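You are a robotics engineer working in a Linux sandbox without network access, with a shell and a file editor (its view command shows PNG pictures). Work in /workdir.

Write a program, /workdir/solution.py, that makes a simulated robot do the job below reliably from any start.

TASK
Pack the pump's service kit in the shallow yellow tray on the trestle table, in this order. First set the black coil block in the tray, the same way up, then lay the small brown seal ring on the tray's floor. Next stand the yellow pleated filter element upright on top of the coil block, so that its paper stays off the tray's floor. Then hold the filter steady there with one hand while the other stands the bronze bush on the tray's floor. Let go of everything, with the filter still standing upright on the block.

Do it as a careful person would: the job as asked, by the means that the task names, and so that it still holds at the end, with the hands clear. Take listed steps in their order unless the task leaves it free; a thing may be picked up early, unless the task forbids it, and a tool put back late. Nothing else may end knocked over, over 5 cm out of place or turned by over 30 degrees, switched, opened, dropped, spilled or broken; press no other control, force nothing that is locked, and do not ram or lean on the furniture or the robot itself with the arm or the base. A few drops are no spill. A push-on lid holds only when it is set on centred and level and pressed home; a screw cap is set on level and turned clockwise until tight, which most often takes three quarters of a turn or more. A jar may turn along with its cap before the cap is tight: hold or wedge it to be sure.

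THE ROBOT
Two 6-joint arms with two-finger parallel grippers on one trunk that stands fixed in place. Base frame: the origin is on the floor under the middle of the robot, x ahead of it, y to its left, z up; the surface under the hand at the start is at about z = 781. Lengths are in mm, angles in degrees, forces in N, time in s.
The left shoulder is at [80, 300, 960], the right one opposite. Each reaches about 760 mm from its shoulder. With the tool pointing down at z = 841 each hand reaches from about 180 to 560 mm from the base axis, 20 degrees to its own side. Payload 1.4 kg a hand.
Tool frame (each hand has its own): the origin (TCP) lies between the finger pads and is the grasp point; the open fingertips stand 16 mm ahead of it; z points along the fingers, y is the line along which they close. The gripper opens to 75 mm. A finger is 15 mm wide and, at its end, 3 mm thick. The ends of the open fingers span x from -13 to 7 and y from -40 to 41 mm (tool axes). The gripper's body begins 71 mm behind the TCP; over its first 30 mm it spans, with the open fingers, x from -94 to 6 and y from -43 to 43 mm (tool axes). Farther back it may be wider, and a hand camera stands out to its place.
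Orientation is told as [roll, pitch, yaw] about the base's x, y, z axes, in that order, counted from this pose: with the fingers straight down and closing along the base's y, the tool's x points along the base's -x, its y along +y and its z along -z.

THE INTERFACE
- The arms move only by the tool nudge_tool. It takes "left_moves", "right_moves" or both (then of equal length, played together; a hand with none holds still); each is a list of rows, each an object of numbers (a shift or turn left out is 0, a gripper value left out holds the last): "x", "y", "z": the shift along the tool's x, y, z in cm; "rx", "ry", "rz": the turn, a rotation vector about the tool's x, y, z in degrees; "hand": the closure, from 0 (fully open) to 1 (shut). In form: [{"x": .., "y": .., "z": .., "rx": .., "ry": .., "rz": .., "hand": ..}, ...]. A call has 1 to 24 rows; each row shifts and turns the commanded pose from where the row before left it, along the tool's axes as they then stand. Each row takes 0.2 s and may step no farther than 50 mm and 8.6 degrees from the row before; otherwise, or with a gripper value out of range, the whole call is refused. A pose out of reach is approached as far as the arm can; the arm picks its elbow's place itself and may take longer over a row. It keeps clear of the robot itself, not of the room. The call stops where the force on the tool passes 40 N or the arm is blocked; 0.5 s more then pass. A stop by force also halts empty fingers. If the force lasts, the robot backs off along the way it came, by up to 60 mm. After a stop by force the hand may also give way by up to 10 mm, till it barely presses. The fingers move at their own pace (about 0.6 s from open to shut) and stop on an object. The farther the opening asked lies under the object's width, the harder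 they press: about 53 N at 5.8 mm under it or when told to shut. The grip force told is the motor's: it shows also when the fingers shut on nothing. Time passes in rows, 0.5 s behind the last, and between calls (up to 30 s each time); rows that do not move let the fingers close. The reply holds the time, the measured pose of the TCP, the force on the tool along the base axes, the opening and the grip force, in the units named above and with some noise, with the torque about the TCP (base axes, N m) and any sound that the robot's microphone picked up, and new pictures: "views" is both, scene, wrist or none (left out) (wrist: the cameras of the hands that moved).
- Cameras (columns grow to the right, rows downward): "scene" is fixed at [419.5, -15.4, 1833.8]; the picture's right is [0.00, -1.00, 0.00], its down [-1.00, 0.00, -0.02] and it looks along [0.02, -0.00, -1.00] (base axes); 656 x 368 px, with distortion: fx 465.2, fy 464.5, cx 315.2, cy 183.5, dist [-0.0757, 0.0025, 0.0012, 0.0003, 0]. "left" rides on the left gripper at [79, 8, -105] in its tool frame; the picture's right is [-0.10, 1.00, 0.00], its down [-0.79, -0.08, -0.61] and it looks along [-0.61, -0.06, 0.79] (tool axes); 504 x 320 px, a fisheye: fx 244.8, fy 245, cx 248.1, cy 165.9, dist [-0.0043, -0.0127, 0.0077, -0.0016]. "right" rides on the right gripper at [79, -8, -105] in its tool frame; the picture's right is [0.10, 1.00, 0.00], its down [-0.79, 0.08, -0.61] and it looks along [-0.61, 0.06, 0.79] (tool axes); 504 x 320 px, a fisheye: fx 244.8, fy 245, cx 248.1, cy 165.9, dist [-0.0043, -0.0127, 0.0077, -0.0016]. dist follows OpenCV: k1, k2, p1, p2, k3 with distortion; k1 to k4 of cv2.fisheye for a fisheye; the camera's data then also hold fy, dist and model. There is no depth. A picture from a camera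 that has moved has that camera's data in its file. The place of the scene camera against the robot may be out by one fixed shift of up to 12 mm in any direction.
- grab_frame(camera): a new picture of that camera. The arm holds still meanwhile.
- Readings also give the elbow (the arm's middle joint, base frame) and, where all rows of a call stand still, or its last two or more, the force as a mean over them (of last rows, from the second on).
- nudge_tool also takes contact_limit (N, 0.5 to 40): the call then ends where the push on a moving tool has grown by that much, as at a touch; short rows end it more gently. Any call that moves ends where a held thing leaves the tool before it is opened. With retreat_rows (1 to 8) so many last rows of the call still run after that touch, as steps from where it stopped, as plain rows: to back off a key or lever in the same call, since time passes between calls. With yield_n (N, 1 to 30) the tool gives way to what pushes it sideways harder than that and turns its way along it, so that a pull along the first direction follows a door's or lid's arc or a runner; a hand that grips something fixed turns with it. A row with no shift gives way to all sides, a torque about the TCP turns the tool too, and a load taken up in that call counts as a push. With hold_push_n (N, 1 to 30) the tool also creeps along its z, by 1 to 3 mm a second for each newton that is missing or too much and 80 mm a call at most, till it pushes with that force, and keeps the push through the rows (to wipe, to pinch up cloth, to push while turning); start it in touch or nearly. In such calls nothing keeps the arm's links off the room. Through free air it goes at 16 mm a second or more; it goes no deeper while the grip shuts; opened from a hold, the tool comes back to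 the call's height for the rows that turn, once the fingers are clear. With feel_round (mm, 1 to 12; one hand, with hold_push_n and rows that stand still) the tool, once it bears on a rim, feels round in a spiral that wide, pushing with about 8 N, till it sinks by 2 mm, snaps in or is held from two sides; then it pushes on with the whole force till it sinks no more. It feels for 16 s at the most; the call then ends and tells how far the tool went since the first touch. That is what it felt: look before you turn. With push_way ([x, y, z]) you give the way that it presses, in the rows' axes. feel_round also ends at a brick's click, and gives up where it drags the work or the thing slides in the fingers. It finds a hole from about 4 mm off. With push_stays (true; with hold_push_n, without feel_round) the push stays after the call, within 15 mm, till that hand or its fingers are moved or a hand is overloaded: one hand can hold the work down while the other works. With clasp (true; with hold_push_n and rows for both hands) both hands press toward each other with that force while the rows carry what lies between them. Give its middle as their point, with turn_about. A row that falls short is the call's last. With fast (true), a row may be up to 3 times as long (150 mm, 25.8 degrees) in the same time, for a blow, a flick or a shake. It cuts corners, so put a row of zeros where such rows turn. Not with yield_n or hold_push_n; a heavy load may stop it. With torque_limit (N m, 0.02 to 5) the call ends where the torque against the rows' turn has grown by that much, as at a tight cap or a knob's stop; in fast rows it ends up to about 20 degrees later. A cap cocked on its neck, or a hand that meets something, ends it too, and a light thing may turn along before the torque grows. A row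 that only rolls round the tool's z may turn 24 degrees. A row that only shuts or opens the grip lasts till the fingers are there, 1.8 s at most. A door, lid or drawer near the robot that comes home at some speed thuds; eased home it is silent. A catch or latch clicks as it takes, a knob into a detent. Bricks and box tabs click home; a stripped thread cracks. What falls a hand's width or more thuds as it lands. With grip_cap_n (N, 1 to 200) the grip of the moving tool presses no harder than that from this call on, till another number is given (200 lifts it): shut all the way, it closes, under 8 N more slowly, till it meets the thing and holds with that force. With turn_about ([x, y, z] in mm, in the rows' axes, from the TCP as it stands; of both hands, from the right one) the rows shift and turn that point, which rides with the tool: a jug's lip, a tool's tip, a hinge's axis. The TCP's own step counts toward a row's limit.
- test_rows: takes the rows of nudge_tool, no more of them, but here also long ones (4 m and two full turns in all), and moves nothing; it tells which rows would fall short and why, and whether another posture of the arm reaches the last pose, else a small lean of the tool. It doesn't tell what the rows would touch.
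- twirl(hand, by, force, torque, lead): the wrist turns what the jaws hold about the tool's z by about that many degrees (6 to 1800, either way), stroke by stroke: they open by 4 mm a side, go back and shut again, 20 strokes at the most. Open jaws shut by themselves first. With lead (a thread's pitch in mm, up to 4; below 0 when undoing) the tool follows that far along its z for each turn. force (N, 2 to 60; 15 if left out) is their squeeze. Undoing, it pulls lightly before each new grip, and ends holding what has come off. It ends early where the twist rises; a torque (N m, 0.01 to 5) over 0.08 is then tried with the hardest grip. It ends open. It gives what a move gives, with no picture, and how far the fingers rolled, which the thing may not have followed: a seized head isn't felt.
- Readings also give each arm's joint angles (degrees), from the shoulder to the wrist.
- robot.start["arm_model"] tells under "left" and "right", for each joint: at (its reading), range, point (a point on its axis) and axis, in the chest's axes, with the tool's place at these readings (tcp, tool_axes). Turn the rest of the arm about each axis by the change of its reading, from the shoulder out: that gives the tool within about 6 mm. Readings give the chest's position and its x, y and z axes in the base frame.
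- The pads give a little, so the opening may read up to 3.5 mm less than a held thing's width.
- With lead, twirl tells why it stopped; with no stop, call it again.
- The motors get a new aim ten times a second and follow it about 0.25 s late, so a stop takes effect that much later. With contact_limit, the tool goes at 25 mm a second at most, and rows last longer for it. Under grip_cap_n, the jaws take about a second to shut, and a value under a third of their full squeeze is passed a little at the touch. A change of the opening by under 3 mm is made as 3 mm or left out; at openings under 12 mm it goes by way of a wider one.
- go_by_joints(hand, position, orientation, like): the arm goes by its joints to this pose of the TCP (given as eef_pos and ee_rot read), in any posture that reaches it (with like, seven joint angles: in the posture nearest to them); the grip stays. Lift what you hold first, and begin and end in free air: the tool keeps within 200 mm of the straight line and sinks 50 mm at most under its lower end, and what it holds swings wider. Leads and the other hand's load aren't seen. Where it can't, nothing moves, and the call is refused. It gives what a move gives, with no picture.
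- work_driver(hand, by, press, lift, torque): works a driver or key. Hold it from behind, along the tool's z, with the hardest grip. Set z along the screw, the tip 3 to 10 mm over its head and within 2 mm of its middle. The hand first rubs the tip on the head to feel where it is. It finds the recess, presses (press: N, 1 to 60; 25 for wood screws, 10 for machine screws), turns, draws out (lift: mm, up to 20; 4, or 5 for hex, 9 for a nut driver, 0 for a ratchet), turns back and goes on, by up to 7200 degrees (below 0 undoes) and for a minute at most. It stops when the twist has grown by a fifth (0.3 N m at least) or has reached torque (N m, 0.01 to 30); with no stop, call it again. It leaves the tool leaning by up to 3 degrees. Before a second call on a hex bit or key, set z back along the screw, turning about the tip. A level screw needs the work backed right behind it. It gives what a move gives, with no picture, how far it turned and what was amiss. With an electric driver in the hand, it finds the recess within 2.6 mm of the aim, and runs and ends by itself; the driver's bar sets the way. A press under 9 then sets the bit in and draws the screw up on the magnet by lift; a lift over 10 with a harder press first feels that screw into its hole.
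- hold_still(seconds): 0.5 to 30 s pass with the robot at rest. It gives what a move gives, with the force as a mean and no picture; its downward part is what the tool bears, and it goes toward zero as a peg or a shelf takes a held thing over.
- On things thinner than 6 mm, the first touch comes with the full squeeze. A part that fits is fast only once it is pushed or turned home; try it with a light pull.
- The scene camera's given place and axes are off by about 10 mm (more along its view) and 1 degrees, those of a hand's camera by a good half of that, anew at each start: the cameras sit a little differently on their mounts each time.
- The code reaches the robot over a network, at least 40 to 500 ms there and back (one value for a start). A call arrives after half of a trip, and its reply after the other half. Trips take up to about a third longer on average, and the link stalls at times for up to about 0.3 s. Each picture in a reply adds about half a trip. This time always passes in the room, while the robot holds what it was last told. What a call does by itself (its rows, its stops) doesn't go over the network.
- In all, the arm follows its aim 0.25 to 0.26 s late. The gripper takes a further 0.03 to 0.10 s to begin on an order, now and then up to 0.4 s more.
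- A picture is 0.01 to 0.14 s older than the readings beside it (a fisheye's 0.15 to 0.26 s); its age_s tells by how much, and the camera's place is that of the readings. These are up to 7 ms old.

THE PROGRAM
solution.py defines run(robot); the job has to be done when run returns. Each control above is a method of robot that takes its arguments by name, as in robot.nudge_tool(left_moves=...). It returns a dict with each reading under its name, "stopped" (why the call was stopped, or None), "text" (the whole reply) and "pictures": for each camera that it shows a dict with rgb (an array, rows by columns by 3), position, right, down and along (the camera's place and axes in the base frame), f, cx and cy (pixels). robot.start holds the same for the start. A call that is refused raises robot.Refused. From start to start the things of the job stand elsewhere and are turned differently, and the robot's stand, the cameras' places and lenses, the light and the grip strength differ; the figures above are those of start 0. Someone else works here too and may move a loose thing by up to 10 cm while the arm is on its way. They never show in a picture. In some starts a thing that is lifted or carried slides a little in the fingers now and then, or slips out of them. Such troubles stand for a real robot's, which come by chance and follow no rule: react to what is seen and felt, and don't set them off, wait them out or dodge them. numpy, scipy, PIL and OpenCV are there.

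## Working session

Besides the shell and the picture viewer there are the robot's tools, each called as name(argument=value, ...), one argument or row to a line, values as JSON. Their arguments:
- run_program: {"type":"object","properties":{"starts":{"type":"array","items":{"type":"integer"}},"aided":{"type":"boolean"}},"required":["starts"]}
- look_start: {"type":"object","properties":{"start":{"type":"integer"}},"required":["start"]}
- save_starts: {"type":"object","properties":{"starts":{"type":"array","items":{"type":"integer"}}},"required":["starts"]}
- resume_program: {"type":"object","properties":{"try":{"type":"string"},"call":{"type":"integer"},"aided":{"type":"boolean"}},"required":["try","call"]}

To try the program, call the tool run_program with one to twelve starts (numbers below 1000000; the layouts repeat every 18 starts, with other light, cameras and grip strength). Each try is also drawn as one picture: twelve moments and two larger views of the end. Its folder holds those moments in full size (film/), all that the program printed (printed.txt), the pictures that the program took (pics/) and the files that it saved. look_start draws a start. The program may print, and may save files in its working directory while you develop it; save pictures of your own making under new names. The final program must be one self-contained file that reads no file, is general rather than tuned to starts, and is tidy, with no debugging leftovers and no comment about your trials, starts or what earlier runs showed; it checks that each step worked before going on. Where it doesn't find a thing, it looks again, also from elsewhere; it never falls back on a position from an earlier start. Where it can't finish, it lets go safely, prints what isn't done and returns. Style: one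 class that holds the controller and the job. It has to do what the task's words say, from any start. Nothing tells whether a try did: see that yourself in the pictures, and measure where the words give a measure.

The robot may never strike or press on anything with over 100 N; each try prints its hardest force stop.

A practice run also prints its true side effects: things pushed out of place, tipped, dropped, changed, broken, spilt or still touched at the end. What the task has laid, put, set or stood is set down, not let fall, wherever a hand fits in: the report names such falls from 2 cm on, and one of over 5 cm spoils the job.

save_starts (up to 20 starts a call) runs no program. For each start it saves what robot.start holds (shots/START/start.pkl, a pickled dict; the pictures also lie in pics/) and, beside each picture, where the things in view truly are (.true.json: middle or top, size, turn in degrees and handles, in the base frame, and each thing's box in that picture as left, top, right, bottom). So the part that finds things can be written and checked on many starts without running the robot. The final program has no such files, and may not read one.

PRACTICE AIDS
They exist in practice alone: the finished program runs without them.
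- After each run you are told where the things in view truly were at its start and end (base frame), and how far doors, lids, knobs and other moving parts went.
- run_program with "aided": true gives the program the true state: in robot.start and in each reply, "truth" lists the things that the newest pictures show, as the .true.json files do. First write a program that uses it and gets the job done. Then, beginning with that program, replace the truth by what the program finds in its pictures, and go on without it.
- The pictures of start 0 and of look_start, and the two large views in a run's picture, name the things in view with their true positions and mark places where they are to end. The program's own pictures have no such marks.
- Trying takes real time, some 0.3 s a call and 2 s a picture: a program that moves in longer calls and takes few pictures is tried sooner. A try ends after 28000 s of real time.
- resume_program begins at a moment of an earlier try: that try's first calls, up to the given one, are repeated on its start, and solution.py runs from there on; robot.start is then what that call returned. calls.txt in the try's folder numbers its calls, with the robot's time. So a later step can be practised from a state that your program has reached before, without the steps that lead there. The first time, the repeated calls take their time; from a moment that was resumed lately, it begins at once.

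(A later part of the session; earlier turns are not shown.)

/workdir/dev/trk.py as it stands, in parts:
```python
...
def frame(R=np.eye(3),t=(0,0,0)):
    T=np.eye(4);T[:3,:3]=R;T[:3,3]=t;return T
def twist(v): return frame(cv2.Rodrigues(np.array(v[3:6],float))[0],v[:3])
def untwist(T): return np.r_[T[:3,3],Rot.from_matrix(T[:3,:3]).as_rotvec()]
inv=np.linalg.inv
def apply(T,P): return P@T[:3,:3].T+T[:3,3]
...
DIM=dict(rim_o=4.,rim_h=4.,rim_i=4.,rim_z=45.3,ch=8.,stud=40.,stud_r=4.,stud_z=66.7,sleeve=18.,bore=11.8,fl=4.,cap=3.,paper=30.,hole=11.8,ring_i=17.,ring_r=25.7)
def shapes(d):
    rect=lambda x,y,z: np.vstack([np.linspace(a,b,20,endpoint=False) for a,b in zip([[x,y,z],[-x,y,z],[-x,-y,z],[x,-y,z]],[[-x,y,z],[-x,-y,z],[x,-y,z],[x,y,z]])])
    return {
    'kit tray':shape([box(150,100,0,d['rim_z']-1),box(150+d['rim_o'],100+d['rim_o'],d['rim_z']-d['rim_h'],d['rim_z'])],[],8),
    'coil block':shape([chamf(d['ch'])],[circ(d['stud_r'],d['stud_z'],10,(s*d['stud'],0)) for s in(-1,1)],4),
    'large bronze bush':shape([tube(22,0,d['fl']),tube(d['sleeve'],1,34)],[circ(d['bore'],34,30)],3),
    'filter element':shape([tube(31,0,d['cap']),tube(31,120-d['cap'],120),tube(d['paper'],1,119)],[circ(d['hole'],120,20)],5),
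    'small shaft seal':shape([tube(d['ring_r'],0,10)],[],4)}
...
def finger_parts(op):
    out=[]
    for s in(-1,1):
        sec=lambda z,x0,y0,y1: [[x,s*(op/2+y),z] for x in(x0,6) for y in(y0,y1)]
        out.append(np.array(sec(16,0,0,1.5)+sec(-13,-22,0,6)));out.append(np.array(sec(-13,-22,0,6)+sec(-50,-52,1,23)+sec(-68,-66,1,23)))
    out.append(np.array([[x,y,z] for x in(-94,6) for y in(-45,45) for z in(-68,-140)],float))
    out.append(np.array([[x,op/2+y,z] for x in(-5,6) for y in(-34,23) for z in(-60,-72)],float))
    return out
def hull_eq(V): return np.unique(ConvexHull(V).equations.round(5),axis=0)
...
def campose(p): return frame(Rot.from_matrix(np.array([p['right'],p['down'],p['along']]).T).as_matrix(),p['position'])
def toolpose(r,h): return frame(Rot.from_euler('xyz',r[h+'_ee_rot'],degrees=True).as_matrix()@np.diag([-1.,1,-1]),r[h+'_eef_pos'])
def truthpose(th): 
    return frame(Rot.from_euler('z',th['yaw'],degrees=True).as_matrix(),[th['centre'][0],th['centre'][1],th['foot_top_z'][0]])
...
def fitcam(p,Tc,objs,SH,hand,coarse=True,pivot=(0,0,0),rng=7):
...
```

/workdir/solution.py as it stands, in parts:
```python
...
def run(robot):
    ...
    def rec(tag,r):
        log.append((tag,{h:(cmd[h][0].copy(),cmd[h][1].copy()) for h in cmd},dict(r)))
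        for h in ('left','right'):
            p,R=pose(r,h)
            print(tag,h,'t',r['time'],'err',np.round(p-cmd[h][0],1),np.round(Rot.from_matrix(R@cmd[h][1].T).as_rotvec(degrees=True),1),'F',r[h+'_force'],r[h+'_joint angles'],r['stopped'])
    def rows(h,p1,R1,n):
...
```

run_program(
  starts=[2,9,13,15],
  aided=true,
)

```text
start 2: the program crashed; ended at 10 s after 5 calls; force stops 0; side effects: none; picture: runs/003_start2/film.png
truly, at the start (base frame, mm): coil block middle [368.0, 21.0, 813.0], turned -95.0 degrees; kit tray middle [417.0, -252.0, 803.0], turned 0.0 degrees; small shaft seal middle [488.0, 124.0, 786.0], turned -17.0 degrees; filter element middle [537.0, 24.0, 841.0], turned 170.0 degrees; large bronze bush middle [669.0, 107.0, 798.0], turned -128.0 degrees; gear pump middle [492.0, -479.0, 837.0], turned -80.0 degrees; yellow rag middle [553.0, -667.0, 792.0], its own corners [[471.0, -615.0, 784.0], [470.0, -627.0, 789.0], [457.0, -637.0, 791.0], [475.0, -613.0, 801.0]], 28% lying open
truly, at the end (base frame, mm): coil block middle [368.0, 21.0, 813.0], turned -95.0 degrees; kit tray middle [417.0, -252.0, 803.0], turned 0.0 degrees; small shaft seal middle [488.0, 124.0, 786.0], turned -17.0 degrees; filter element middle [537.0, 24.0, 841.0], turned 170.0 degrees; large bronze bush middle [669.0, 107.0, 798.0], turned -128.0 degrees; gear pump middle [492.0, -479.0, 837.0], turned -80.0 degrees; yellow rag middle [553.0, -667.0, 792.0], its own corners [[471.0, -615.0, 784.0], [470.0, -627.0, 789.0], [457.0, -637.0, 791.0], [475.0, -613.0, 801.0]], 28% lying open
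up left t 1.6 err [-0.3  1.1 -3.9] [-0.3  0.7  0. ] F [-1.2, 0.2, -2.0] [-0.3, 24.4, 0.0, 80.4, 75.9, 89.7, -0.3] None
up right t 1.6 err [-1.3  0.1 -5.3] [-0.3  1.1  0.5] F [0.3, 0.0, -1.3] [0.2, 24.6, 0.0, 80.5, 75.9, 90.3, -0.3] None
left0 left t 3.9 err [-1.1 -1.4  2.6] [-0.3 -0.3  0.1] F [-4.4, 4.0, -2.1] [25.2, 34.9, 0.0, 64.0, 80.8, 89.9, 0.3] None
left0 right t 3.9 err [-1.2  0.  -5.1] [-0.3  1.   0.5] F [1.2, -0.1, -1.8] [0.2, 24.6, 0.0, 80.5, 75.9, 90.3, -0.3] None
left1 left t 6.6 err [ 0.7  1.1 -3.2] [0.3 0.6 0.8] F [5.1, -2.5, 1.7] [29.4, 32.2, 0.0, 69.7, 78.8, 89.9, -44.8] None
left1 right t 6.6 err [-1.1  0.1 -5. ] [-0.3  1.   0.5] F [0.3, 0.0, -1.2] [0.2, 24.6, 0.0, 80.5, 75.9, 90.3, -0.3] None
left2 left t 9.6 err [ 0.1  0.1 -3.8] [0.2 0.6 0.6] F [8.0, -6.4, 2.6] [41.2, 29.3, 0.0, 74.0, 77.2, 89.7, -88.2] None
left2 right t 9.6 err [-1.   0.  -4.8] [-0.3  1.   0.5] F [0.7, 0.6, -1.2] [0.2, 24.6, 0.0, 80.5, 75.9, 90.3, -0.3] None
Traceback (most recent call last):
  File "solution.py", line 42, in run
    move(h+str(k),{h:(p,ori(hd+yaw*sg,tilt,roll*sg))},views='wrist')
    ~~~~^^^^^^^^^^^^^^^^^^^^^^^^^^^^^^^^^^^^^^^^^^^^^^^^^^^^^^^^^^^^
  File "solution.py", line 34, in move
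    r=robot.nudge_tool(views=views,**kw); rec(tag,r); return r
Refused: the rows must be a list of 1 to 24 entries

start 9: the program crashed; ended at 10 s after 5 calls; force stops 0; side effects: none; picture: runs/003_start9/film.png
truly, at the start (base frame, mm): coil block middle [539.0, 132.0, 813.0], turned 145.0 degrees; kit tray middle [481.0, -163.0, 803.0], turned 1.0 degrees; small shaft seal middle [372.0, 176.0, 786.0], turned 82.0 degrees; filter element middle [702.0, 16.0, 841.0], turned 49.0 degrees; large bronze bush middle [559.0, -17.0, 798.0], turned -107.0 degrees; gear pump middle [492.0, -429.0, 837.0], turned -80.0 degrees; yellow rag middle [553.0, -617.0, 792.0], its own corners [[471.0, -565.0, 784.0], [470.0, -577.0, 789.0], [457.0, -587.0, 791.0], [475.0, -563.0, 801.0]], 28% lying open
truly, at the end (base frame, mm): coil block middle [539.0, 132.0, 813.0], turned 145.0 degrees; kit tray middle [481.0, -163.0, 803.0], turned 1.0 degrees; small shaft seal middle [372.0, 176.0, 786.0], turned 82.0 degrees; filter element middle [702.0, 16.0, 841.0], turned 49.0 degrees; large bronze bush middle [559.0, -17.0, 798.0], turned -107.0 degrees; gear pump middle [492.0, -429.0, 837.0], turned -80.0 degrees; yellow rag middle [553.0, -617.0, 792.0], its own corners [[471.0, -565.0, 784.0], [470.0, -577.0, 789.0], [457.0, -587.0, 791.0], [475.0, -563.0, 801.0]], 28% lying open
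up left t 1.7 err [-1.6  2.3 -7.8] [ 0.3  1.  -0.1] F [-0.1, 0.9, -1.4] [-0.2, 24.5, 0.0, 81.2, 75.3, 90.3, -0.3] None
up right t 1.7 err [-0.8  0.1 -5.3] [-0.3  1.   0.2] F [0.5, 0.0, -1.4] [0.2, 24.7, 0.0, 80.3, 76.0, 90.3, 0.0] None
left0 left t 4.2 err [-0.3  0.2  2.8] [-0.3 -0.1 -0. ] F [-9.2, 4.6, -3.6] [24.9, 35.0, 0.0, 63.7, 81.1, 89.8, 0.0] None
left0 right t 4.2 err [-0.7  0.2 -5.2] [-0.3  1.   0.2] F [-0.9, -0.5, -3.0] [0.2, 24.7, 0.0, 80.3, 76.0, 90.3, 0.0] None
left1 left t 7.0 err [ 0.7  0.2 -3.4] [0.3 0.5 0.5] F [2.9, -2.1, 1.0] [29.6, 32.2, 0.0, 69.8, 78.6, 90.0, -44.8] None
left1 right t 7.0 err [-0.6  0.3 -5. ] [-0.3  0.9  0.2] F [0.0, -0.7, -2.0] [0.2, 24.7, 0.0, 80.3, 76.0, 90.3, 0.0] None
left2 left t 9.7 err [ 1.2 -0.9 -3.7] [0.2 0.4 0.4] F [3.3, -3.3, 1.1] [41.2, 29.5, 0.0, 73.8, 77.1, 89.9, -88.4] None
left2 right t 9.7 err [-0.5  0.3 -4.8] [-0.3  0.9  0.2] F [0.8, -0.7, -0.8] [0.2, 24.6, 0.0, 80.3, 76.0, 90.3, 0.0] None
Traceback (most recent call last):
  File "solution.py", line 42, in run
    move(h+str(k),{h:(p,ori(hd+yaw*sg,tilt,roll*sg))},views='wrist')
    ~~~~^^^^^^^^^^^^^^^^^^^^^^^^^^^^^^^^^^^^^^^^^^^^^^^^^^^^^^^^^^^^
  File "solution.py", line 34, in move
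    r=robot.nudge_tool(views=views,**kw); rec(tag,r); return r
Refused: the rows must be a list of 1 to 24 entries

start 13: the program crashed; ended at 10 s after 5 calls; force stops 0; side effects: none; picture: runs/003_start13/film.png
truly, at the start (base frame, mm): coil block middle [437.0, 28.0, 813.0], turned 175.0 degrees; kit tray middle [506.0, -149.0, 803.0], turned 6.0 degrees; small shaft seal middle [534.0, 289.0, 786.0], turned 174.0 degrees; filter element middle [687.0, 47.0, 841.0], turned 51.0 degrees; large bronze bush middle [544.0, 172.0, 798.0], turned 41.0 degrees; gear pump middle [542.0, -379.0, 837.0], turned -80.0 degrees; yellow rag middle [603.0, -567.0, 792.0], its own corners [[521.0, -515.0, 784.0], [520.0, -527.0, 789.0], [507.0, -537.0, 791.0], [525.0, -513.0, 801.0]], 28% lying open
truly, at the end (base frame, mm): coil block middle [437.0, 28.0, 813.0], turned 175.0 degrees; kit tray middle [506.0, -149.0, 803.0], turned 6.0 degrees; small shaft seal middle [534.0, 289.0, 786.0], turned 174.0 degrees; filter element middle [687.0, 47.0, 841.0], turned 51.0 degrees; large bronze bush middle [544.0, 172.0, 798.0], turned 41.0 degrees; gear pump middle [542.0, -379.0, 837.0], turned -80.0 degrees; yellow rag middle [603.0, -567.0, 792.0], its own corners [[521.0, -515.0, 784.0], [520.0, -527.0, 789.0], [507.0, -537.0, 791.0], [525.0, -513.0, 801.0]], 28% lying open
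up left t 1.6 err [-2.   1.3 -5.8] [-0.1  0.7 -0.1] F [0.5, 0.8, -2.3] [-0.2, 24.1, 0.0, 81.3, 75.4, 89.9, -0.3] None
up right t 1.6 err [-1.3  1.4 -5.3] [-0.3  0.7  0.4] F [-1.2, -0.7, -2.5] [0.4, 24.3, 0.0, 80.9, 75.5, 90.3, 0.0] None
left0 left t 4.1 err [ 1.3 -0.2  2.6] [-0.4 -0.4  0.2] F [-0.1, 1.9, 0.5] [24.9, 35.1, 0.0, 63.7, 80.7, 89.8, 0.0] None
left0 right t 4.1 err [-1.1  1.4 -5.2] [-0.3  0.7  0.4] F [-1.1, -0.6, -2.1] [0.4, 24.3, 0.0, 80.9, 75.5, 90.3, 0.0] None
left1 left t 6.8 err [ 0.9  0.7 -3.1] [0.4 0.8 0.6] F [4.9, -2.6, 1.4] [29.5, 32.6, 0.0, 69.0, 79.3, 90.0, -44.8] None
left1 right t 6.8 err [-1.   1.3 -5. ] [-0.3  0.6  0.4] F [-0.3, -0.3, -0.6] [0.4, 24.3, 0.0, 80.8, 75.5, 90.3, 0.0] None
left2 left t 9.5 err [ 0.6 -0.4 -3.3] [0.3 0.3 0.7] F [3.7, -3.1, 0.3] [41.3, 29.4, 0.0, 73.9, 77.1, 90.0, -88.0] None
left2 right t 9.5 err [-0.9  1.3 -4.8] [-0.3  0.6  0.4] F [-0.4, -0.1, -2.0] [0.4, 24.3, 0.0, 80.8, 75.5, 90.3, 0.0] None
Traceback (most recent call last):
  File "solution.py", line 42, in run
    move(h+str(k),{h:(p,ori(hd+yaw*sg,tilt,roll*sg))},views='wrist')
    ~~~~^^^^^^^^^^^^^^^^^^^^^^^^^^^^^^^^^^^^^^^^^^^^^^^^^^^^^^^^^^^^
  File "solution.py", line 34, in move
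    r=robot.nudge_tool(views=views,**kw); rec(tag,r); return r
Refused: the rows must be a list of 1 to 24 entries

start 15: the program crashed; ended at 11 s after 5 calls; force stops 0; side effects: none; picture: runs/003_start15/film.png
truly, at the start (base frame, mm): coil block middle [459.0, 23.0, 813.0], turned 26.0 degrees; kit tray middle [436.0, -215.0, 803.0], turned -176.0 degrees; small shaft seal middle [488.0, 138.0, 786.0], turned -178.0 degrees; filter element middle [649.0, -2.0, 841.0], turned 86.0 degrees; large bronze bush middle [586.0, 90.0, 798.0], turned -158.0 degrees; gear pump middle [492.0, -479.0, 837.0], turned -80.0 degrees; yellow rag middle [553.0, -667.0, 792.0], its own corners [[471.0, -615.0, 784.0], [470.0, -627.0, 789.0], [457.0, -637.0, 791.0], [475.0, -613.0, 801.0]], 28% lying open
truly, at the end (base frame, mm): coil block middle [459.0, 23.0, 813.0], turned 26.0 degrees; kit tray middle [436.0, -215.0, 803.0], turned -176.0 degrees; small shaft seal middle [488.0, 138.0, 786.0], turned -178.0 degrees; filter element middle [649.0, -2.0, 841.0], turned 86.0 degrees; large bronze bush middle [586.0, 90.0, 798.0], turned -158.0 degrees; gear pump middle [492.0, -479.0, 837.0], turned -80.0 degrees; yellow rag middle [553.0, -667.0, 792.0], its own corners [[471.0, -615.0, 784.0], [470.0, -627.0, 789.0], [457.0, -637.0, 791.0], [475.0, -613.0, 801.0]], 28% lying open
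up left t 1.7 err [ 0.5  0.4 -2.7] [ 0.3  0.5 -0.2] F [-0.7, 0.3, -2.1] [0.0, 24.6, 0.0, 79.9, 76.1, 90.3, -0.1] None
up right t 1.7 err [ 0.  -0.7 -3.9] [-0.1  0.8  0.1] F [-1.4, 0.0, -2.9] [0.0, 24.6, 0.0, 80.1, 76.1, 90.1, -0.1] None
left0 left t 4.3 err [-0.8 -0.3  2.4] [-0.1 -0.2  0.6] F [-5.2, 3.2, -1.3] [25.0, 34.9, 0.0, 64.1, 80.8, 90.0, 0.6] None
left0 right t 4.3 err [ 0.1 -0.7 -3.8] [-0.1  0.8  0.1] F [-0.8, -0.4, -1.6] [0.0, 24.6, 0.0, 80.1, 76.1, 90.1, -0.1] None
left1 left t 7.3 err [ 0.5  1.  -3.6] [0.4 0.6 0.3] F [3.4, -2.3, 0.9] [29.5, 32.2, 0.0, 69.7, 78.8, 90.0, -45.2] None
left1 right t 7.3 err [ 0.3 -0.6 -3.6] [-0.1  0.7  0.1] F [-0.7, -0.9, -1.7] [0.0, 24.6, 0.0, 80.0, 76.1, 90.1, -0.1] None
left2 left t 10.2 err [ 1.1  1.8 -4.7] [0.3 0.4 0.5] F [4.2, -3.5, 1.5] [41.0, 29.2, 0.0, 74.6, 76.8, 89.9, -88.5] None
left2 right t 10.2 err [ 0.4 -0.6 -3.4] [-0.1  0.7  0.1] F [-0.5, -0.1, -1.7] [0.0, 24.6, 0.0, 80.0, 76.1, 90.1, -0.1] None
Traceback (most recent call last):
  File "solution.py", line 42, in run
    move(h+str(k),{h:(p,ori(hd+yaw*sg,tilt,roll*sg))},views='wrist')
    ~~~~^^^^^^^^^^^^^^^^^^^^^^^^^^^^^^^^^^^^^^^^^^^^^^^^^^^^^^^^^^^^
  File "solution.py", line 34, in move
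    r=robot.nudge_tool(views=views,**kw); rec(tag,r); return r
Refused: the rows must be a list of 1 to 24 entries
```

```bash
cd /workdir; python3 - <<'E'
s=open('solution.py').read()
s=s.replace("r=robot.nudge_tool(views=views,**kw); rec(tag,r); return r","""while len(list(kw.values())[0])>24:
            robot.nudge_tool(**{k:v[:20] for k,v in kw.items()}); kw={k:v[20:] for k,v in kw.items()}
        r=robot.nudge_tool(views=views,**kw); rec(tag,r); return r""")
s=s.replace("r['stopped'])","r['stopped'],file=F)").replace("    log=[]\n","    log=[];F=open('out.txt','w')\n")
open('solution.py','w').write(s)
E
```

```text
(no output)
```

run_program(
  starts=[2,9,13,15],
  aided=true,
)

```text
start 2: the program ran to its end; ended at 88 s after 37 calls; force stops 0; side effects: none; picture: runs/004_start2/film.png
truly, at the start (base frame, mm): coil block middle [368.0, 21.0, 813.0], turned -95.0 degrees; kit tray middle [417.0, -252.0, 803.0], turned 0.0 degrees; small shaft seal middle [488.0, 124.0, 786.0], turned -17.0 degrees; filter element middle [537.0, 24.0, 841.0], turned 170.0 degrees; large bronze bush middle [669.0, 107.0, 798.0], turned -128.0 degrees; gear pump middle [492.0, -479.0, 837.0], turned -80.0 degrees; yellow rag middle [553.0, -667.0, 792.0], its own corners [[471.0, -615.0, 784.0], [470.0, -627.0, 789.0], [457.0, -637.0, 791.0], [475.0, -613.0, 801.0]], 28% lying open
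truly, at the end (base frame, mm): coil block middle [368.0, 21.0, 813.0], turned -95.0 degrees; kit tray middle [417.0, -252.0, 803.0], turned 0.0 degrees; small shaft seal middle [488.0, 124.0, 786.0], turned -17.0 degrees; filter element middle [537.0, 24.0, 841.0], turned 170.0 degrees; large bronze bush middle [669.0, 107.0, 798.0], turned -128.0 degrees; gear pump middle [492.0, -479.0, 837.0], turned -80.0 degrees; yellow rag middle [553.0, -667.0, 792.0], its own corners [[471.0, -615.0, 784.0], [470.0, -627.0, 789.0], [457.0, -637.0, 791.0], [475.0, -613.0, 801.0]], 28% lying open; hardener pail middle [500.0, 760.0, 924.0], turned -60.0 degrees; pail lid middle [500.0, 760.0, 1075.0], turned -60.0 degrees

start 9: the program ran to its end; ended at 91 s after 37 calls; force stops 0; side effects: none; picture: runs/004_start9/film.png
truly, at the start (base frame, mm): coil block middle [539.0, 132.0, 813.0], turned 145.0 degrees; kit tray middle [481.0, -163.0, 803.0], turned 1.0 degrees; small shaft seal middle [372.0, 176.0, 786.0], turned 82.0 degrees; filter element middle [702.0, 16.0, 841.0], turned 49.0 degrees; large bronze bush middle [559.0, -17.0, 798.0], turned -107.0 degrees; gear pump middle [492.0, -429.0, 837.0], turned -80.0 degrees; yellow rag middle [553.0, -617.0, 792.0], its own corners [[471.0, -565.0, 784.0], [470.0, -577.0, 789.0], [457.0, -587.0, 791.0], [475.0, -563.0, 801.0]], 28% lying open
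truly, at the end (base frame, mm): coil block middle [539.0, 132.0, 813.0], turned 145.0 degrees; kit tray middle [481.0, -163.0, 803.0], turned 1.0 degrees; small shaft seal middle [372.0, 176.0, 786.0], turned 82.0 degrees; filter element middle [702.0, 16.0, 841.0], turned 49.0 degrees; large bronze bush middle [559.0, -17.0, 798.0], turned -107.0 degrees; gear pump middle [492.0, -429.0, 837.0], turned -80.0 degrees; yellow rag middle [553.0, -617.0, 792.0], its own corners [[471.0, -565.0, 784.0], [470.0, -577.0, 789.0], [457.0, -587.0, 791.0], [475.0, -563.0, 801.0]], 28% lying open; hardener pail middle [500.0, 810.0, 924.0], turned -60.0 degrees

start 13: the program ran to its end; ended at 90 s after 37 calls; force stops 0; side effects: none; picture: runs/004_start13/film.png
truly, at the start (base frame, mm): coil block middle [437.0, 28.0, 813.0], turned 175.0 degrees; kit tray middle [506.0, -149.0, 803.0], turned 6.0 degrees; small shaft seal middle [534.0, 289.0, 786.0], turned 174.0 degrees; filter element middle [687.0, 47.0, 841.0], turned 51.0 degrees; large bronze bush middle [544.0, 172.0, 798.0], turned 41.0 degrees; gear pump middle [542.0, -379.0, 837.0], turned -80.0 degrees; yellow rag middle [603.0, -567.0, 792.0], its own corners [[521.0, -515.0, 784.0], [520.0, -527.0, 789.0], [507.0, -537.0, 791.0], [525.0, -513.0, 801.0]], 28% lying open
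truly, at the end (base frame, mm): coil block middle [437.0, 28.0, 813.0], turned 175.0 degrees; kit tray middle [506.0, -149.0, 803.0], turned 6.0 degrees; small shaft seal middle [534.0, 289.0, 786.0], turned 174.0 degrees; filter element middle [687.0, 47.0, 841.0], turned 51.0 degrees; large bronze bush middle [544.0, 172.0, 798.0], turned 41.0 degrees; gear pump middle [542.0, -379.0, 837.0], turned -80.0 degrees; yellow rag middle [603.0, -567.0, 792.0], its own corners [[521.0, -515.0, 784.0], [520.0, -527.0, 789.0], [507.0, -537.0, 791.0], [525.0, -513.0, 801.0]], 28% lying open

start 15: the program ran to its end; ended at 94 s after 37 calls; force stops 0; side effects: none; picture: runs/004_start15/film.png
truly, at the start (base frame, mm): coil block middle [459.0, 23.0, 813.0], turned 26.0 degrees; kit tray middle [436.0, -215.0, 803.0], turned -176.0 degrees; small shaft seal middle [488.0, 138.0, 786.0], turned -178.0 degrees; filter element middle [649.0, -2.0, 841.0], turned 86.0 degrees; large bronze bush middle [586.0, 90.0, 798.0], turned -158.0 degrees; gear pump middle [492.0, -479.0, 837.0], turned -80.0 degrees; yellow rag middle [553.0, -667.0, 792.0], its own corners [[471.0, -615.0, 784.0], [470.0, -627.0, 789.0], [457.0, -637.0, 791.0], [475.0, -613.0, 801.0]], 28% lying open
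truly, at the end (base frame, mm): coil block middle [459.0, 23.0, 813.0], turned 26.0 degrees; kit tray middle [436.0, -215.0, 803.0], turned -176.0 degrees; small shaft seal middle [488.0, 138.0, 786.0], turned -178.0 degrees; filter element middle [649.0, -2.0, 841.0], turned 86.0 degrees; large bronze bush middle [586.0, 90.0, 798.0], turned -158.0 degrees; gear pump middle [492.0, -479.0, 837.0], turned -80.0 degrees; yellow rag middle [553.0, -667.0, 792.0], its own corners [[471.0, -615.0, 784.0], [470.0, -627.0, 789.0], [457.0, -637.0, 791.0], [475.0, -613.0, 801.0]], 28% lying open; hardener pail middle [500.0, 760.0, 924.0], turned -60.0 degrees; pail lid middle [500.0, 760.0, 1075.0], turned -60.0 degrees
```

```bash
cd /workdir/dev; cat > st3.py <<'E'
from trk import *; from mont import mont
import sys
SH=shapes(DIM); out={}
for run in sys.argv[1:]:
  L=pickle.load(open(f'../runs/{run}/log.pkl','rb'))
  for cam in['left','right']:
    out[run,cam]=[]
    for tag,c,r in L:
        if cam not in r['pictures'] or tag=='grip': continue
        p=r['pictures'][cam]; Tc=campose(p); Tt=toolpose(r,cam)
        objs={t['name']:truthpose(t) for t in r['truth'] if t['name'] in SH}
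        hand=[([hull_eq(V) for V in finger_parts(r[cam+'_opening'])],inv(Tc)@Tt,6)]
        T,q,H,G=fitcam(p,Tc,objs,SH,hand,pivot=np.array([0,0,60.]))
        if H is None: continue
        out[run,cam].append(dict(tag=tag,q=q,T=T,H=H,Tc=Tc,Tt=Tt,j=r[cam+'_joint angles'],n=len(G)))
pickle.dump(out,open('cams.pkl','wb'))
E
time python3 st3.py 002_start0 002_start7 004_start2 004_start9 004_start13 004_start15
cat > st4.py <<'E'
from trk import *
from scipy.optimize import least_squares
out=pickle.load(open('cams.pkl','rb'))
def Rz(a): return Rot.from_euler('z',a,degrees=True).as_matrix()
def Ry(a): return Rot.from_euler('y',a,degrees=True).as_matrix()
def Rx(a): return Rot.from_euler('x',a,degrees=True).as_matrix()
def ang(j,h):
    s=-1 if h=='left' else 1
    return np.array([s*j[0],j[1],j[3],j[4],s*(j[5]-90),s*j[6]])
def fk(a,h,pts=False):
    T=frame(Rz(a[0]),[60,300 if h=='left' else -300,960])
    T=T@frame(Ry(a[1]),[20,0,0]);A=T
    T=T@frame(Ry(a[2]),[0,0,264]);B=T
    T=T@frame(Ry(a[3]),[-60,0,245]);C=T
    T=T@frame(Rx(a[4]),[0,0,74])@frame(Rz(a[5]))@frame(t=[44,0,166.2])
    return (T,A,B,C) if pts else T
def grav(a,h):
    T,A,B,C=fk(a,h,True); e=Rz(a[0])[:,0]
    m=[(1.0,(A[:3,3]+B[:3,3])/2,0),(1.0,(B[:3,3]+C[:3,3])/2,1),(1.2,apply(T,np.array([-44,0,-130.])),2)]
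    return np.array([sum(w*(p-J[:3,3])@e for w,p,l in m if l>=i) for i,J in enumerate((A,B,C))])*9.81e-3
if __name__=='__main__':
  for (run,h),D in out.items():
    print(run,h,'fk err',np.abs([untwist(inv(d['Tt'])@fk(ang(d['j'],h),h))[:3] for d in D]).max(0))
    D=[d for d in D if d['q']>0.33]
    for d in D: 
        d['a']=ang(d['j'],h); d['g']=grav(d['a'],h); d['L']=np.linalg.cholesky(inv(inv(d['H']+1e-6*np.eye(6))*2+np.diag(np.r_[[.5]*3,[.002]*3]**2))).T; d['F']=fk(d['a'],h)
    for mode in('he','j','jg'):
        def err(x):
            o=[]
            for d in D:
                a=d['a']+x[:6]*(mode!='he'); 
                if mode=='jg': a[1:4]+=x[12:15]*d['g']
                T=fk(a,h)@inv(d['F'])@d['Tc']@twist(np.r_[x[6:9],np.radians(x[9:12])])
                o.append(untwist(inv(d['T'])@T))
            return np.array(o)
        def f(x): return np.r_[np.hstack([d['L']@e for d,e in zip(D,err(x))]),x[:6]/3,x[6:9]/5,x[9:12]/(.6 if mode!='he' else 5),x[12:]/.5]
        r=least_squares(f,np.zeros(15),loss='soft_l1'); e=err(r.x)
        # error at the tcp
        et=np.array([untwist(inv(inv(d['Tc'])@d['Tt'])@twist(k)@inv(d['Tc'])@d['Tt']) for d,k in zip(D,e)])
        print('  ',mode,len(D),'cost %.0f'%r.cost,r.x[:6],r.x[6:9],r.x[9:12],np.round(r.x[12:]*10,1),'med',np.median(np.abs(et[:,:3]),0),np.degrees(np.median(np.abs(et[:,3:]),0))*10,'max',np.abs(et[:,:3]).max(0))
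E
python3 st4.py
```

```text
002_start0 left fk err [0.4 0.5 0.5]
   he 10 cost 178 [0. 0. 0. 0. 0. 0.] [-8.4 -5.1  2.2] [-4.5  0.7  3.3] [0. 0. 0.] med [3.  2.2 3.1] [2.  2.6 0.8] max [ 9.3 12.4  4.5]
   j 10 cost 93 [-1.6 -1.6  2.4 -4.4 -1.6  0.7] [-1.5 -3.  -1.7] [-1.   0.3  0.4] [0. 0. 0.] med [2.4 2.5 1.4] [3.9 2.5 3.1] max [7.8 7.7 5.9]
   jg 10 cost 83 [-1.5 -5.3  3.2 -4.6 -1.6  0.7] [-2.5 -2.5  3. ] [-0.6  0.4  0.5] [3.  0.7 0.5] med [2.3 2.2 0.7] [2.8 4.3 2.8] max [7.8 8.5 4.2]
002_start0 right fk err [0.5 0.5 0.5]
   he 11 cost 127 [0. 0. 0. 0. 0. 0.] [-1.1  1.3  2.6] [-0.8  0.8  0.7] [0. 0. 0.] med [2.1 1.4 2.3] [5.6 5.6 4. ] max [3.9 9.9 9. ]
   j 11 cost 108 [-0.9  0.   0.1 -0.4 -1.9 -0.5] [3.1 1.8 1.9] [-0.2 -0.2 -0.3] [0. 0. 0.] med [1.8 1.5 2.7] [6.5 5.1 2.8] max [4.7 7.2 8.6]
   jg 11 cost 103 [-0.9 -1.2  0.3 -0.8 -1.9 -0.5] [3.2 2.3 3.3] [ 0.  -0.2 -0.4] [1.  0.9 1.5] med [1.2 1.4 3.7] [4.2 2.8 2.9] max [4.3 7.  7. ]
002_start7 left fk err [0.5 0.4 0.4]
   he 6 cost 39 [0. 0. 0. 0. 0. 0.] [  8.7  -0.3 -12.3] [ 1.7 -0.9  6.1] [0. 0. 0.] med [1.2 0.8 1.3] [3.1 1.9 2.7] max [7.7 5.4 9.2]
   j 6 cost 33 [-0.1  1.2 -1.1  1.6 -3.1  5.1] [ -4.9  -1.  -11.3] [-0.3  0.   0.3] [0. 0. 0.] med [1.8 1.1 1.3] [2.9 2.5 2.4] max [6.9 6.1 6.7]
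   jg 6 cost 30 [-0.2 -1.5 -0.7  1.5 -3.2  5. ] [-4.2  0.2 -7.1] [-0.2 -0.   0.3] [ 2.1  1.5 -2.7] med [1.2 1.1 1.6] [2.8 1.1 2.6] max [8.  5.8 5.2]
002_start7 right fk err [0.4 0.4 0.3]
   he 10 cost 74 [0. 0. 0. 0. 0. 0.] [-2.5 -2.6  2.1] [ 0.8 -0.2 -3. ] [0. 0. 0.] med [1.8 0.7 2.1] [4.2 2.7 2. ] max [ 3.2  2.8 10.3]
   j 10 cost 67 [ 0.4  0.1  0.2 -0.5  1.6 -1.8] [ 0.6 -1.8  1.1] [ 0.7 -0.4 -0.4] [0. 0. 0.] med [1.5 1.1 1.9] [2.9 2.7 1.9] max [ 2.7  3.9 10.7]
   jg 10 cost 63 [ 0.4 -0.7 -1.5 -0.5  1.6 -1.8] [ 0.6 -1.7  4.2] [ 0.9 -0.4 -0.4] [0.2 4.8 2.1] med [1.3 1.  2. ] [2.5 2.6 1.8] max [ 3.1  3.  10.2]
004_start2 left fk err [0.4 0.5 0.6]
   he 15 cost 136 [0. 0. 0. 0. 0. 0.] [ 1.2  0.7 -6.7] [ 1.2  0.6 -1.4] [0. 0. 0.] med [1.6 1.3 0.8] [2.9 2.8 2. ] max [7.2 5.1 3. ]
   j 15 cost 56 [ 0.7  0.7 -0.5  1.2  0.2 -0.8] [-0.5  3.1 -6.1] [-0.  -0.1 -0.1] [0. 0. 0.] med [1.  0.9 0.9] [1.3 2.5 1.9] max [2.1 2.9 2.3]
   jg 15 cost 48 [ 0.6  0.8 -3.5  1.5  0.3 -0.8] [-0.3  2.2 -4.5] [ 0.  -0.  -0.1] [-0.3  6.5 -1.3] med [0.7 0.7 0.5] [1.2 1.7 2. ] max [2.2 2.9 2. ]
004_start2 right fk err [0.5 0.5 0.5]
   he 14 cost 185 [0. 0. 0. 0. 0. 0.] [11.1  1.  -5.2] [-2.3 -0.4 -0.4] [0. 0. 0.] med [1.1 1.3 1.2] [4.6 4.7 1.7] max [5.5 6.1 4.1]
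   j 14 cost 74 [ 0.7 -1.5  2.3 -3.2  0.6  0.7] [ 6.3  3.6 -8.2] [-0.2  0.1 -0. ] [0. 0. 0.] med [0.7 1.4 0.8] [1.4 3.2 1.1] max [4.5 4.6 5.5]
   jg 14 cost 45 [ 0.7 -4.2  3.3 -2.6  0.6  0.7] [ 6.6  1.1 -3.2] [ 0.   0.1 -0. ] [ 2.6 -2.9 11. ] med [0.6 1.3 0.7] [1.3 1.1 1.1] max [3.  4.4 5.1]
004_start9 left fk err [0.5 0.5 0.7]
   he 18 cost 333 [0. 0. 0. 0. 0. 0.] [-2.5 -5.4  0.3] [-4.2 -0.6  0.5] [0. 0. 0.] med [1.8 2.2 2.3] [3.4 4.2 1.7] max [7.4 5.9 4.8]
   j 18 cost 147 [-0.2 -2.8  3.9 -4.4  1.2  0.5] [-0.6 -1.8 -0.5] [-1.1  0.3  0.3] [0. 0. 0.] med [1.9 1.9 2. ] [4.  1.6 1.6] max [6.9 5.  6.5]
   jg 18 cost 103 [-0.2 -6.5  4.4 -4.   1.2  0.5] [-0.7 -4.6  5.2] [-1.   0.3  0.3] [ 3.7 -0.9  8.6] med [1.1 1.7 1.4] [2.4 2.6 1.7] max [4.2 5.8 3.7]
004_start9 right fk err [0.5 0.3 0.6]
   he 18 cost 189 [0. 0. 0. 0. 0. 0.] [ 0.1 -1.7  1.1] [-2.1 -0.4 -1.2] [0. 0. 0.] med [1.  0.6 1.5] [2.8 3.4 0.9] max [2.7 5.4 3.2]
   j 18 cost 72 [ 0.4 -1.3  2.1 -2.8  0.4 -0.4] [-1.3  0.2 -0.9] [-0.3 -0.4 -0.2] [0. 0. 0.] med [0.9 1.2 1.4] [2.8 1.7 1. ] max [3.5 3.7 2.9]
   jg 18 cost 51 [ 0.4 -3.3  2.9 -2.6  0.4 -0.4] [-1.4 -1.3  2.9] [-0.1 -0.4 -0.2] [ 1.8 -1.7  7.2] med [0.7 0.8 0.6] [1.5 2.6 1. ] max [2.5 4.  3.6]
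004_start13 left fk err [0.4 0.6 0.5]
   he 18 cost 137 [0. 0. 0. 0. 0. 0.] [-1.1 -0.4 -0.9] [ 0.7  1.6 -2.4] [0. 0. 0.] med [1.3 1.7 1.3] [2.4 2.2 2.2] max [4.2 3.9 4.4]
   j 18 cost 61 [ 0.4  0.9 -0.4  0.4 -0.4 -2.3] [ 2.2  1.7 -3.4] [-0.2 -0.4 -0.6] [0. 0. 0.] med [0.8 0.7 0.7] [1.5 1.9 2.2] max [2.4 3.2 2.8]
   jg 18 cost 57 [ 0.3  0.7 -2.   0.7 -0.4 -2.3] [ 2.3  0.5 -1.6] [-0.2 -0.3 -0.6] [0.  3.1 1. ] med [0.7 0.6 0.6] [1.5 1.9 2.1] max [2.4 3.  2.8]
004_start13 right fk err [0.5 0.7 0.3]
   he 17 cost 106 [0. 0. 0. 0. 0. 0.] [9.  0.6 1.8] [-1.7 -0.6  1. ] [0. 0. 0.] med [0.5 0.9 1.4] [4.6 3.  0.9] max [3.  5.  2.8]
   j 17 cost 71 [ 0.1 -0.7  1.7 -1.9  0.2  1.3] [ 5.5  3.2 -0. ] [-0.8  0.5  0.2] [0. 0. 0.] med [0.8 1.5 1. ] [2.7 2.3 0.9] max [3.2 4.8 3.4]
   jg 17 cost 58 [ 0.1 -2.4  2.6 -1.9  0.2  1.4] [5.3 2.2 2.9] [-0.6  0.6  0.2] [ 1.3 -1.6  5.9] med [0.5 1.1 0.6] [2.4 1.7 0.9] max [2.5 4.7 3.7]
004_start15 left fk err [0.4 0.6 0.7]
   he 16 cost 373 [0. 0. 0. 0. 0. 0.] [11.  -1.4 -0.3] [ 2.5 -0.8 -1.5] [0. 0. 0.] med [3.2 3.6 3. ] [8.7 7.4 1.9] max [11.2 14.3  5.6]
   j 16 cost 116 [ 1.6  2.9 -3.   3.7  1.1  1. ] [ 2.4  0.6 -1.5] [-0.2 -0.2 -0.2] [0. 0. 0.] med [2.  1.8 1.7] [1.3 2.9 1.8] max [ 6.6 11.2  6.5]
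   jg 16 cost 102 [ 1.6  4.3 -7.   3.6  1.1  1. ] [ 2.6  0.6 -1.5] [-0.3 -0.1 -0.2] [-1.9  9.4 -3.7] med [1.2 1.7 0.7] [1.9 3.3 1.8] max [ 6.2 11.5  3.5]
004_start15 right fk err [0.4 0.4 0.6]
   he 17 cost 307 [0. 0. 0. 0. 0. 0.] [-3.1  6.4  1. ] [ 4.1 -0.3 -1. ] [0. 0. 0.] med [2.9 1.9 1.8] [3.8 2.2 1.3] max [ 6.1 12.8 14.6]
   j 17 cost 125 [-0.3  2.1 -2.1  3.3  1.5 -0.8] [2.5 7.4 1.7] [0.7 0.2 0. ] [0. 0. 0.] med [1.9 0.8 1.1] [2.9 1.8 1.7] max [ 6.5  5.6 10.3]
   jg 17 cost 108 [-0.4  4.3 -6.2  4.3  1.5 -0.9] [3.4 4.7 2. ] [ 0.6  0.2 -0. ] [-1.8  5.7  0.3] med [1.5 0.9 0.8] [2.7 1.3 1.7] max [ 5.6  5.5 10. ]
real	3m29.354s
user	3m19.691s
sys	0m38.195s
```

```bash
cd /workdir/dev; export OMP_NUM_THREADS=1 OPENBLAS_NUM_THREADS=1; cat > st5.py <<'E'
from st4 import *
res={}
for (run,h),D in out.items():
    if not run.startswith('004'): continue
    D=[d for d in D if d['q']>0.33]
    for d in D: 
        d['a']=ang(d['j'],h); d['g']=grav(d['a'],h); d['L']=np.linalg.cholesky(inv(inv(d['H']+1e-6*np.eye(6))*2+np.diag(np.r_[[.5]*3,[.002]*3]**2))).T; d['F']=fk(d['a'],h)
    print(run,h)
    for mode in('base','dec','basetilt'):
        def err(x):
            o=[]
            for d in D:
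                a=d['a']+x[:6]; a[1:4]+=x[12:15]*d['g']
                F=fk(a,h)
                if mode=='base': F[:3,3]+=x[15:18]
                if mode=='basetilt': 
                    B=frame(t=[60,300 if h=='left' else -300,960]); F=B@twist(np.r_[x[15:18],np.radians(x[18:21]/5)])@inv(B)@F
                if mode=='dec':
                    a=d['a']+x[15:21]/5; a[1:4]+=x[12:15]*d['g']; F[:3,3]=fk(a,h)[:3,3]
                T=F@inv(d['F'])@d['Tc']@twist(np.r_[x[6:9],np.radians(x[9:12])])
                o.append(untwist(inv(d['T'])@T))
            return np.array(o)
        def f(x): return np.r_[np.hstack([d['L']@e for d,e in zip(D,err(x))]),x[:6]/3,x[6:9]/5,x[9:12]/.6,x[12:15]/.5,x[15:]/10]
        r=least_squares(f,np.zeros(21),loss='soft_l1',max_nfev=25); e=err(r.x)
        et=np.array([untwist(inv(inv(d['Tc'])@d['Tt'])@twist(k)@inv(d['Tc'])@d['Tt']) for d,k in zip(D,e)])
        print('  ',mode,len(D),'cost %.0f'%r.cost,r.x[:6],r.x[6:9],r.x[9:12],np.round(r.x[12:15]*10,1),r.x[15:],'med',np.median(np.abs(et[:,:3]),0),np.degrees(np.median(np.abs(et[:,3:]),0))*10,'max',np.abs(et[:,:3]).max(0))
E
time python3 st5.py
```

```text
004_start2 left
   base 15 cost 36 [ 0.6 -1.  -0.9  1.3  0.3 -0.9] [-0.6  0.1 -3.3] [-0.2 -0.  -0. ] [0.7 3.7 3.5] [ 5.2 -1.5  1.   0.   0.   0. ] med [0.3 0.6 0.5] [1.1 1.4 2.1] max [2.2 1.1 1.5]
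   dec 15 cost 43 [ 1.3 -0.8 -0.8 -0.8  0.2 -0.3] [-0.2  0.7 -4. ] [-0.1 -0.2 -0.1] [ 0.3  8.5 -1.7] [  3.   -1.2 -18.5   3.7   1.7   0.2] med [0.5 0.8 0.7] [1.6 1.5 1.7] max [2.3 3.  1.8]
   basetilt 15 cost 21 [ 0.3 -0.3  0.   1.3  0.9 -1.2] [-0.2  0.2 -3.3] [-0.1  0.  -0. ] [0.5 1.3 4.4] [ 5.6  0.6  0.4  1.9 -4.1  0.7] med [0.3 0.6 0.4] [0.7 1.2 0.8] max [1.3 1.4 1.1]
004_start2 right
   base 14 cost 32 [ 0.5 -1.8  0.4 -2.4  0.6  0.6] [ 6.6  2.7 -4.3] [ 0.1  0.1 -0. ] [ 1.3 -0.1  6.8] [-6.7 -1.1 -0.4  0.   0.   0. ] med [0.6 0.5 0.5] [1.4 2.  1.4] max [1.9 3.6 5.4]
   dec 14 cost 45 [ 0.4 -0.8 -0.8 -0.8  0.6  0.5] [ 6.5  1.9 -3.8] [0.1 0.1 0. ] [ 2.1 -5.  12.2] [  4.  -16.   17.8  -9.8   4.3   2.7] med [0.7 1.3 0.8] [1.2 1.3 1.3] max [2.3 4.2 5.2]
   basetilt 14 cost 32 [ 0.4 -1.4  0.5 -2.5  0.6  0.6] [ 6.5  2.8 -4.3] [ 0.1  0.1 -0. ] [ 1.2 -0.3  6.8] [-6.9 -1.4 -0.5  0.3 -1.5  0.8] med [0.7 0.6 0.6] [1.2 2.1 1.4] max [1.9 3.7 5.4]
004_start9 left
   base 18 cost 41 [ 0.7 -2.  -0.5 -3.   1.1  1.3] [-1.2  0.7  0.8] [-0.8  0.1  0.2] [1.3 1.6 1.9] [-13.7  -1.5  -5.8   0.    0.    0. ] med [0.4 0.4 0.7] [1.8 1.1 1.3] max [1.3 2.3 2. ]
   dec 18 cost 73 [0.8 0.6 0.6 0.6 1.1 1.5] [0.5 1.8 0.7] [-0.7  0.2  0.2] [  1.1 -15.5  16.8] [ 0.7 -9.  41.5 -7.9 11.9 -0.2] med [0.8 1.4 1. ] [2.  1.5 1.2] max [3.2 7.3 2.3]
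   basetilt 18 cost 25 [ 0.5 -1.4 -0.2 -2.9  1.7  1.2] [-1.   1.2  0.2] [-0.7  0.2  0.2] [1.  0.6 1.3] [-13.7  -0.6  -6.9   2.2  -2.9   1.1] med [0.3 0.4 0.6] [1.2 0.9 0.8] max [1.5 2.1 2.4]
004_start9 right
   base 18 cost 34 [-0.  -1.4 -0.1 -2.2  0.4 -0.7] [-1.3  0.7  1.3] [-0.  -0.3 -0.2] [0.8 1.  2.8] [-6.6  0.1 -2.6  0.   0.   0. ] med [0.3 0.3 0.5] [1.  1.6 0.9] max [2.1 2.4 3.9]
   dec 18 cost 43 [-0.2  0.   0.   0.   0.4 -0.9] [-2.4  1.1  1.3] [ 0.  -0.2 -0.1] [ 0.8 -7.5 10.2] [ 2.  -6.8 21.6 -7.2  1.5 -0.2] med [0.6 0.5 0.7] [1.1 1.7 0.9] max [2.1 4.2 3.5]
   basetilt 18 cost 28 [ 0.1 -0.3 -0.  -2.1  0.4 -0.6] [-1.4  1.   1.5] [ 0.  -0.3 -0.2] [0.8 0.8 3.2] [-6.6 -0.7 -3.6  2.  -5.   0.2] med [0.4 0.3 0.3] [1.7 1.5 0.9] max [2.  2.  4.3]
004_start13 left
   base 18 cost 51 [ 0.5 -0.5 -0.8  1.  -0.5 -2.2] [ 2.4  0.4 -1.7] [-0.2 -0.4 -0.6] [0.6 1.5 3. ] [ 2.3 -2.7 -3.2  0.   0.   0. ] med [0.5 0.5 0.7] [1.1 1.4 2.1] max [1.9 1.8 3.1]
   dec 18 cost 50 [ 1.  -0.1 -0.1 -0.1 -0.5 -1.8] [ 1.1  0.4 -1.6] [-0.3 -0.5 -0.6] [0.  2.9 0.9] [ 3.   3.2 -8.6  3.   2.3  0.5] med [0.5 0.5 0.5] [1.6 1.7 2. ] max [1.8 2.4 3.1]
   basetilt 18 cost 22 [ 0.3  0.1 -0.   1.1  0.4 -2.5] [ 2.8  0.8 -1.8] [-0.2 -0.3 -0.5] [ 0.4 -0.6  3.5] [ 2.9 -0.4 -4.2  3.2 -4.2  0.6] med [0.4 0.4 0.4] [0.9 1.1 1. ] max [1.5 2.  1.3]
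004_start13 right
   base 17 cost 47 [ 0.  -0.6  0.2 -2.2  0.1  1.4] [5.8 2.8 2.8] [-0.5  0.5  0.2] [0.5 1.5 1.7] [-4.8 -2.8  2.6  0.   0.   0. ] med [0.4 0.7 0.5] [2.3 1.8 0.9] max [2.7 2.8 3.8]
   dec 17 cost 52 [-0.6 -0.1 -0.1 -0.1  0.2  0.7] [5.6 4.2 2.1] [-0.4  0.7  0.3] [ 0.7 -4.5  6.6] [ 1.7 -5.3 15.  -5.1  4.1  2.7] med [0.3 0.7 0.4] [2.1 1.6 0.6] max [2.6 4.5 3.3]
   basetilt 17 cost 34 [ 0.   0.5  0.2 -2.3 -0.2  1.5] [5.5 3.1 3.3] [-0.3  0.5  0.2] [0.4 1.6 1.5] [-5.5 -3.4  1.9  0.5 -5.9  0.1] med [0.4 0.5 0.2] [1.8 1.3 0.9] max [2.4 3.4 3.8]
004_start15 left
   base 16 cost 54 [ 0.9 -1.4 -2.   4.8  1.3  0.5] [ 2.9 -1.2  0.2] [-0.4  0.  -0.1] [0.9 3.5 5.1] [ 16.6  -2.  -10.3   0.    0.    0. ] med [0.4 0.6 0.4] [0.9 1.4 2.1] max [10.4  4.1  3. ]
   dec 16 cost 102 [ 1.3 -0.5 -0.5 -0.5  1.2  0.7] [ 2.8 -2.2  0.7] [-0.4 -0.1 -0.1] [-1.  13.7 -6. ] [  9.4  11.3 -38.   11.9   8.8   0.9] med [1.5 1.6 0.9] [1.5 2.4 2. ] max [ 7.1 10.9  3. ]
   basetilt 16 cost 41 [ 0.6 -0.6 -1.2  4.6  1.8  0.3] [ 3.2 -0.9 -0. ] [-0.4 -0.  -0.1] [0.6 1.9 4.5] [16.5 -0.5 -9.6  2.  -3.3  1.4] med [0.3 0.8 0.5] [0.9 1.  1.7] max [9.8 3.6 1.8]
004_start15 right
   base 17 cost 78 [ 0.3  0.5 -0.9  4.   1.4 -0.3] [2.9 3.4 1.7] [ 0.3  0.1 -0.1] [-0.1  0.5  6.7] [12.8  0.2 -2.9  0.   0.   0. ] med [0.9 0.8 0.5] [1.7 1.9 1.6] max [ 7.5  5.5 10.4]
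   dec 17 cost 102 [ 0.4  0.2  0.2  0.2  1.4 -0.2] [3.3 2.2 1.3] [ 0.4  0.  -0.1] [-0.8  9.  -1. ] [ -2.4  12.4 -31.7  13.2   7.4   1.7] med [1.6 1.  0.9] [1.1 1.5 1.4] max [ 4.7  5.6 10.7]
   basetilt 17 cost 77 [ 0.2  1.3 -1.   4.   1.4 -0.3] [3.  3.1 2. ] [ 0.2  0.  -0.1] [-0.2  0.4  7. ] [12.6 -0.2 -2.6  1.3 -3.   0.5] med [0.8 0.8 0.5] [1.2 1.4 1.6] max [ 7.8  5.3 11.3]
real	0m41.394s
user	0m41.258s
sys	0m0.081s
```

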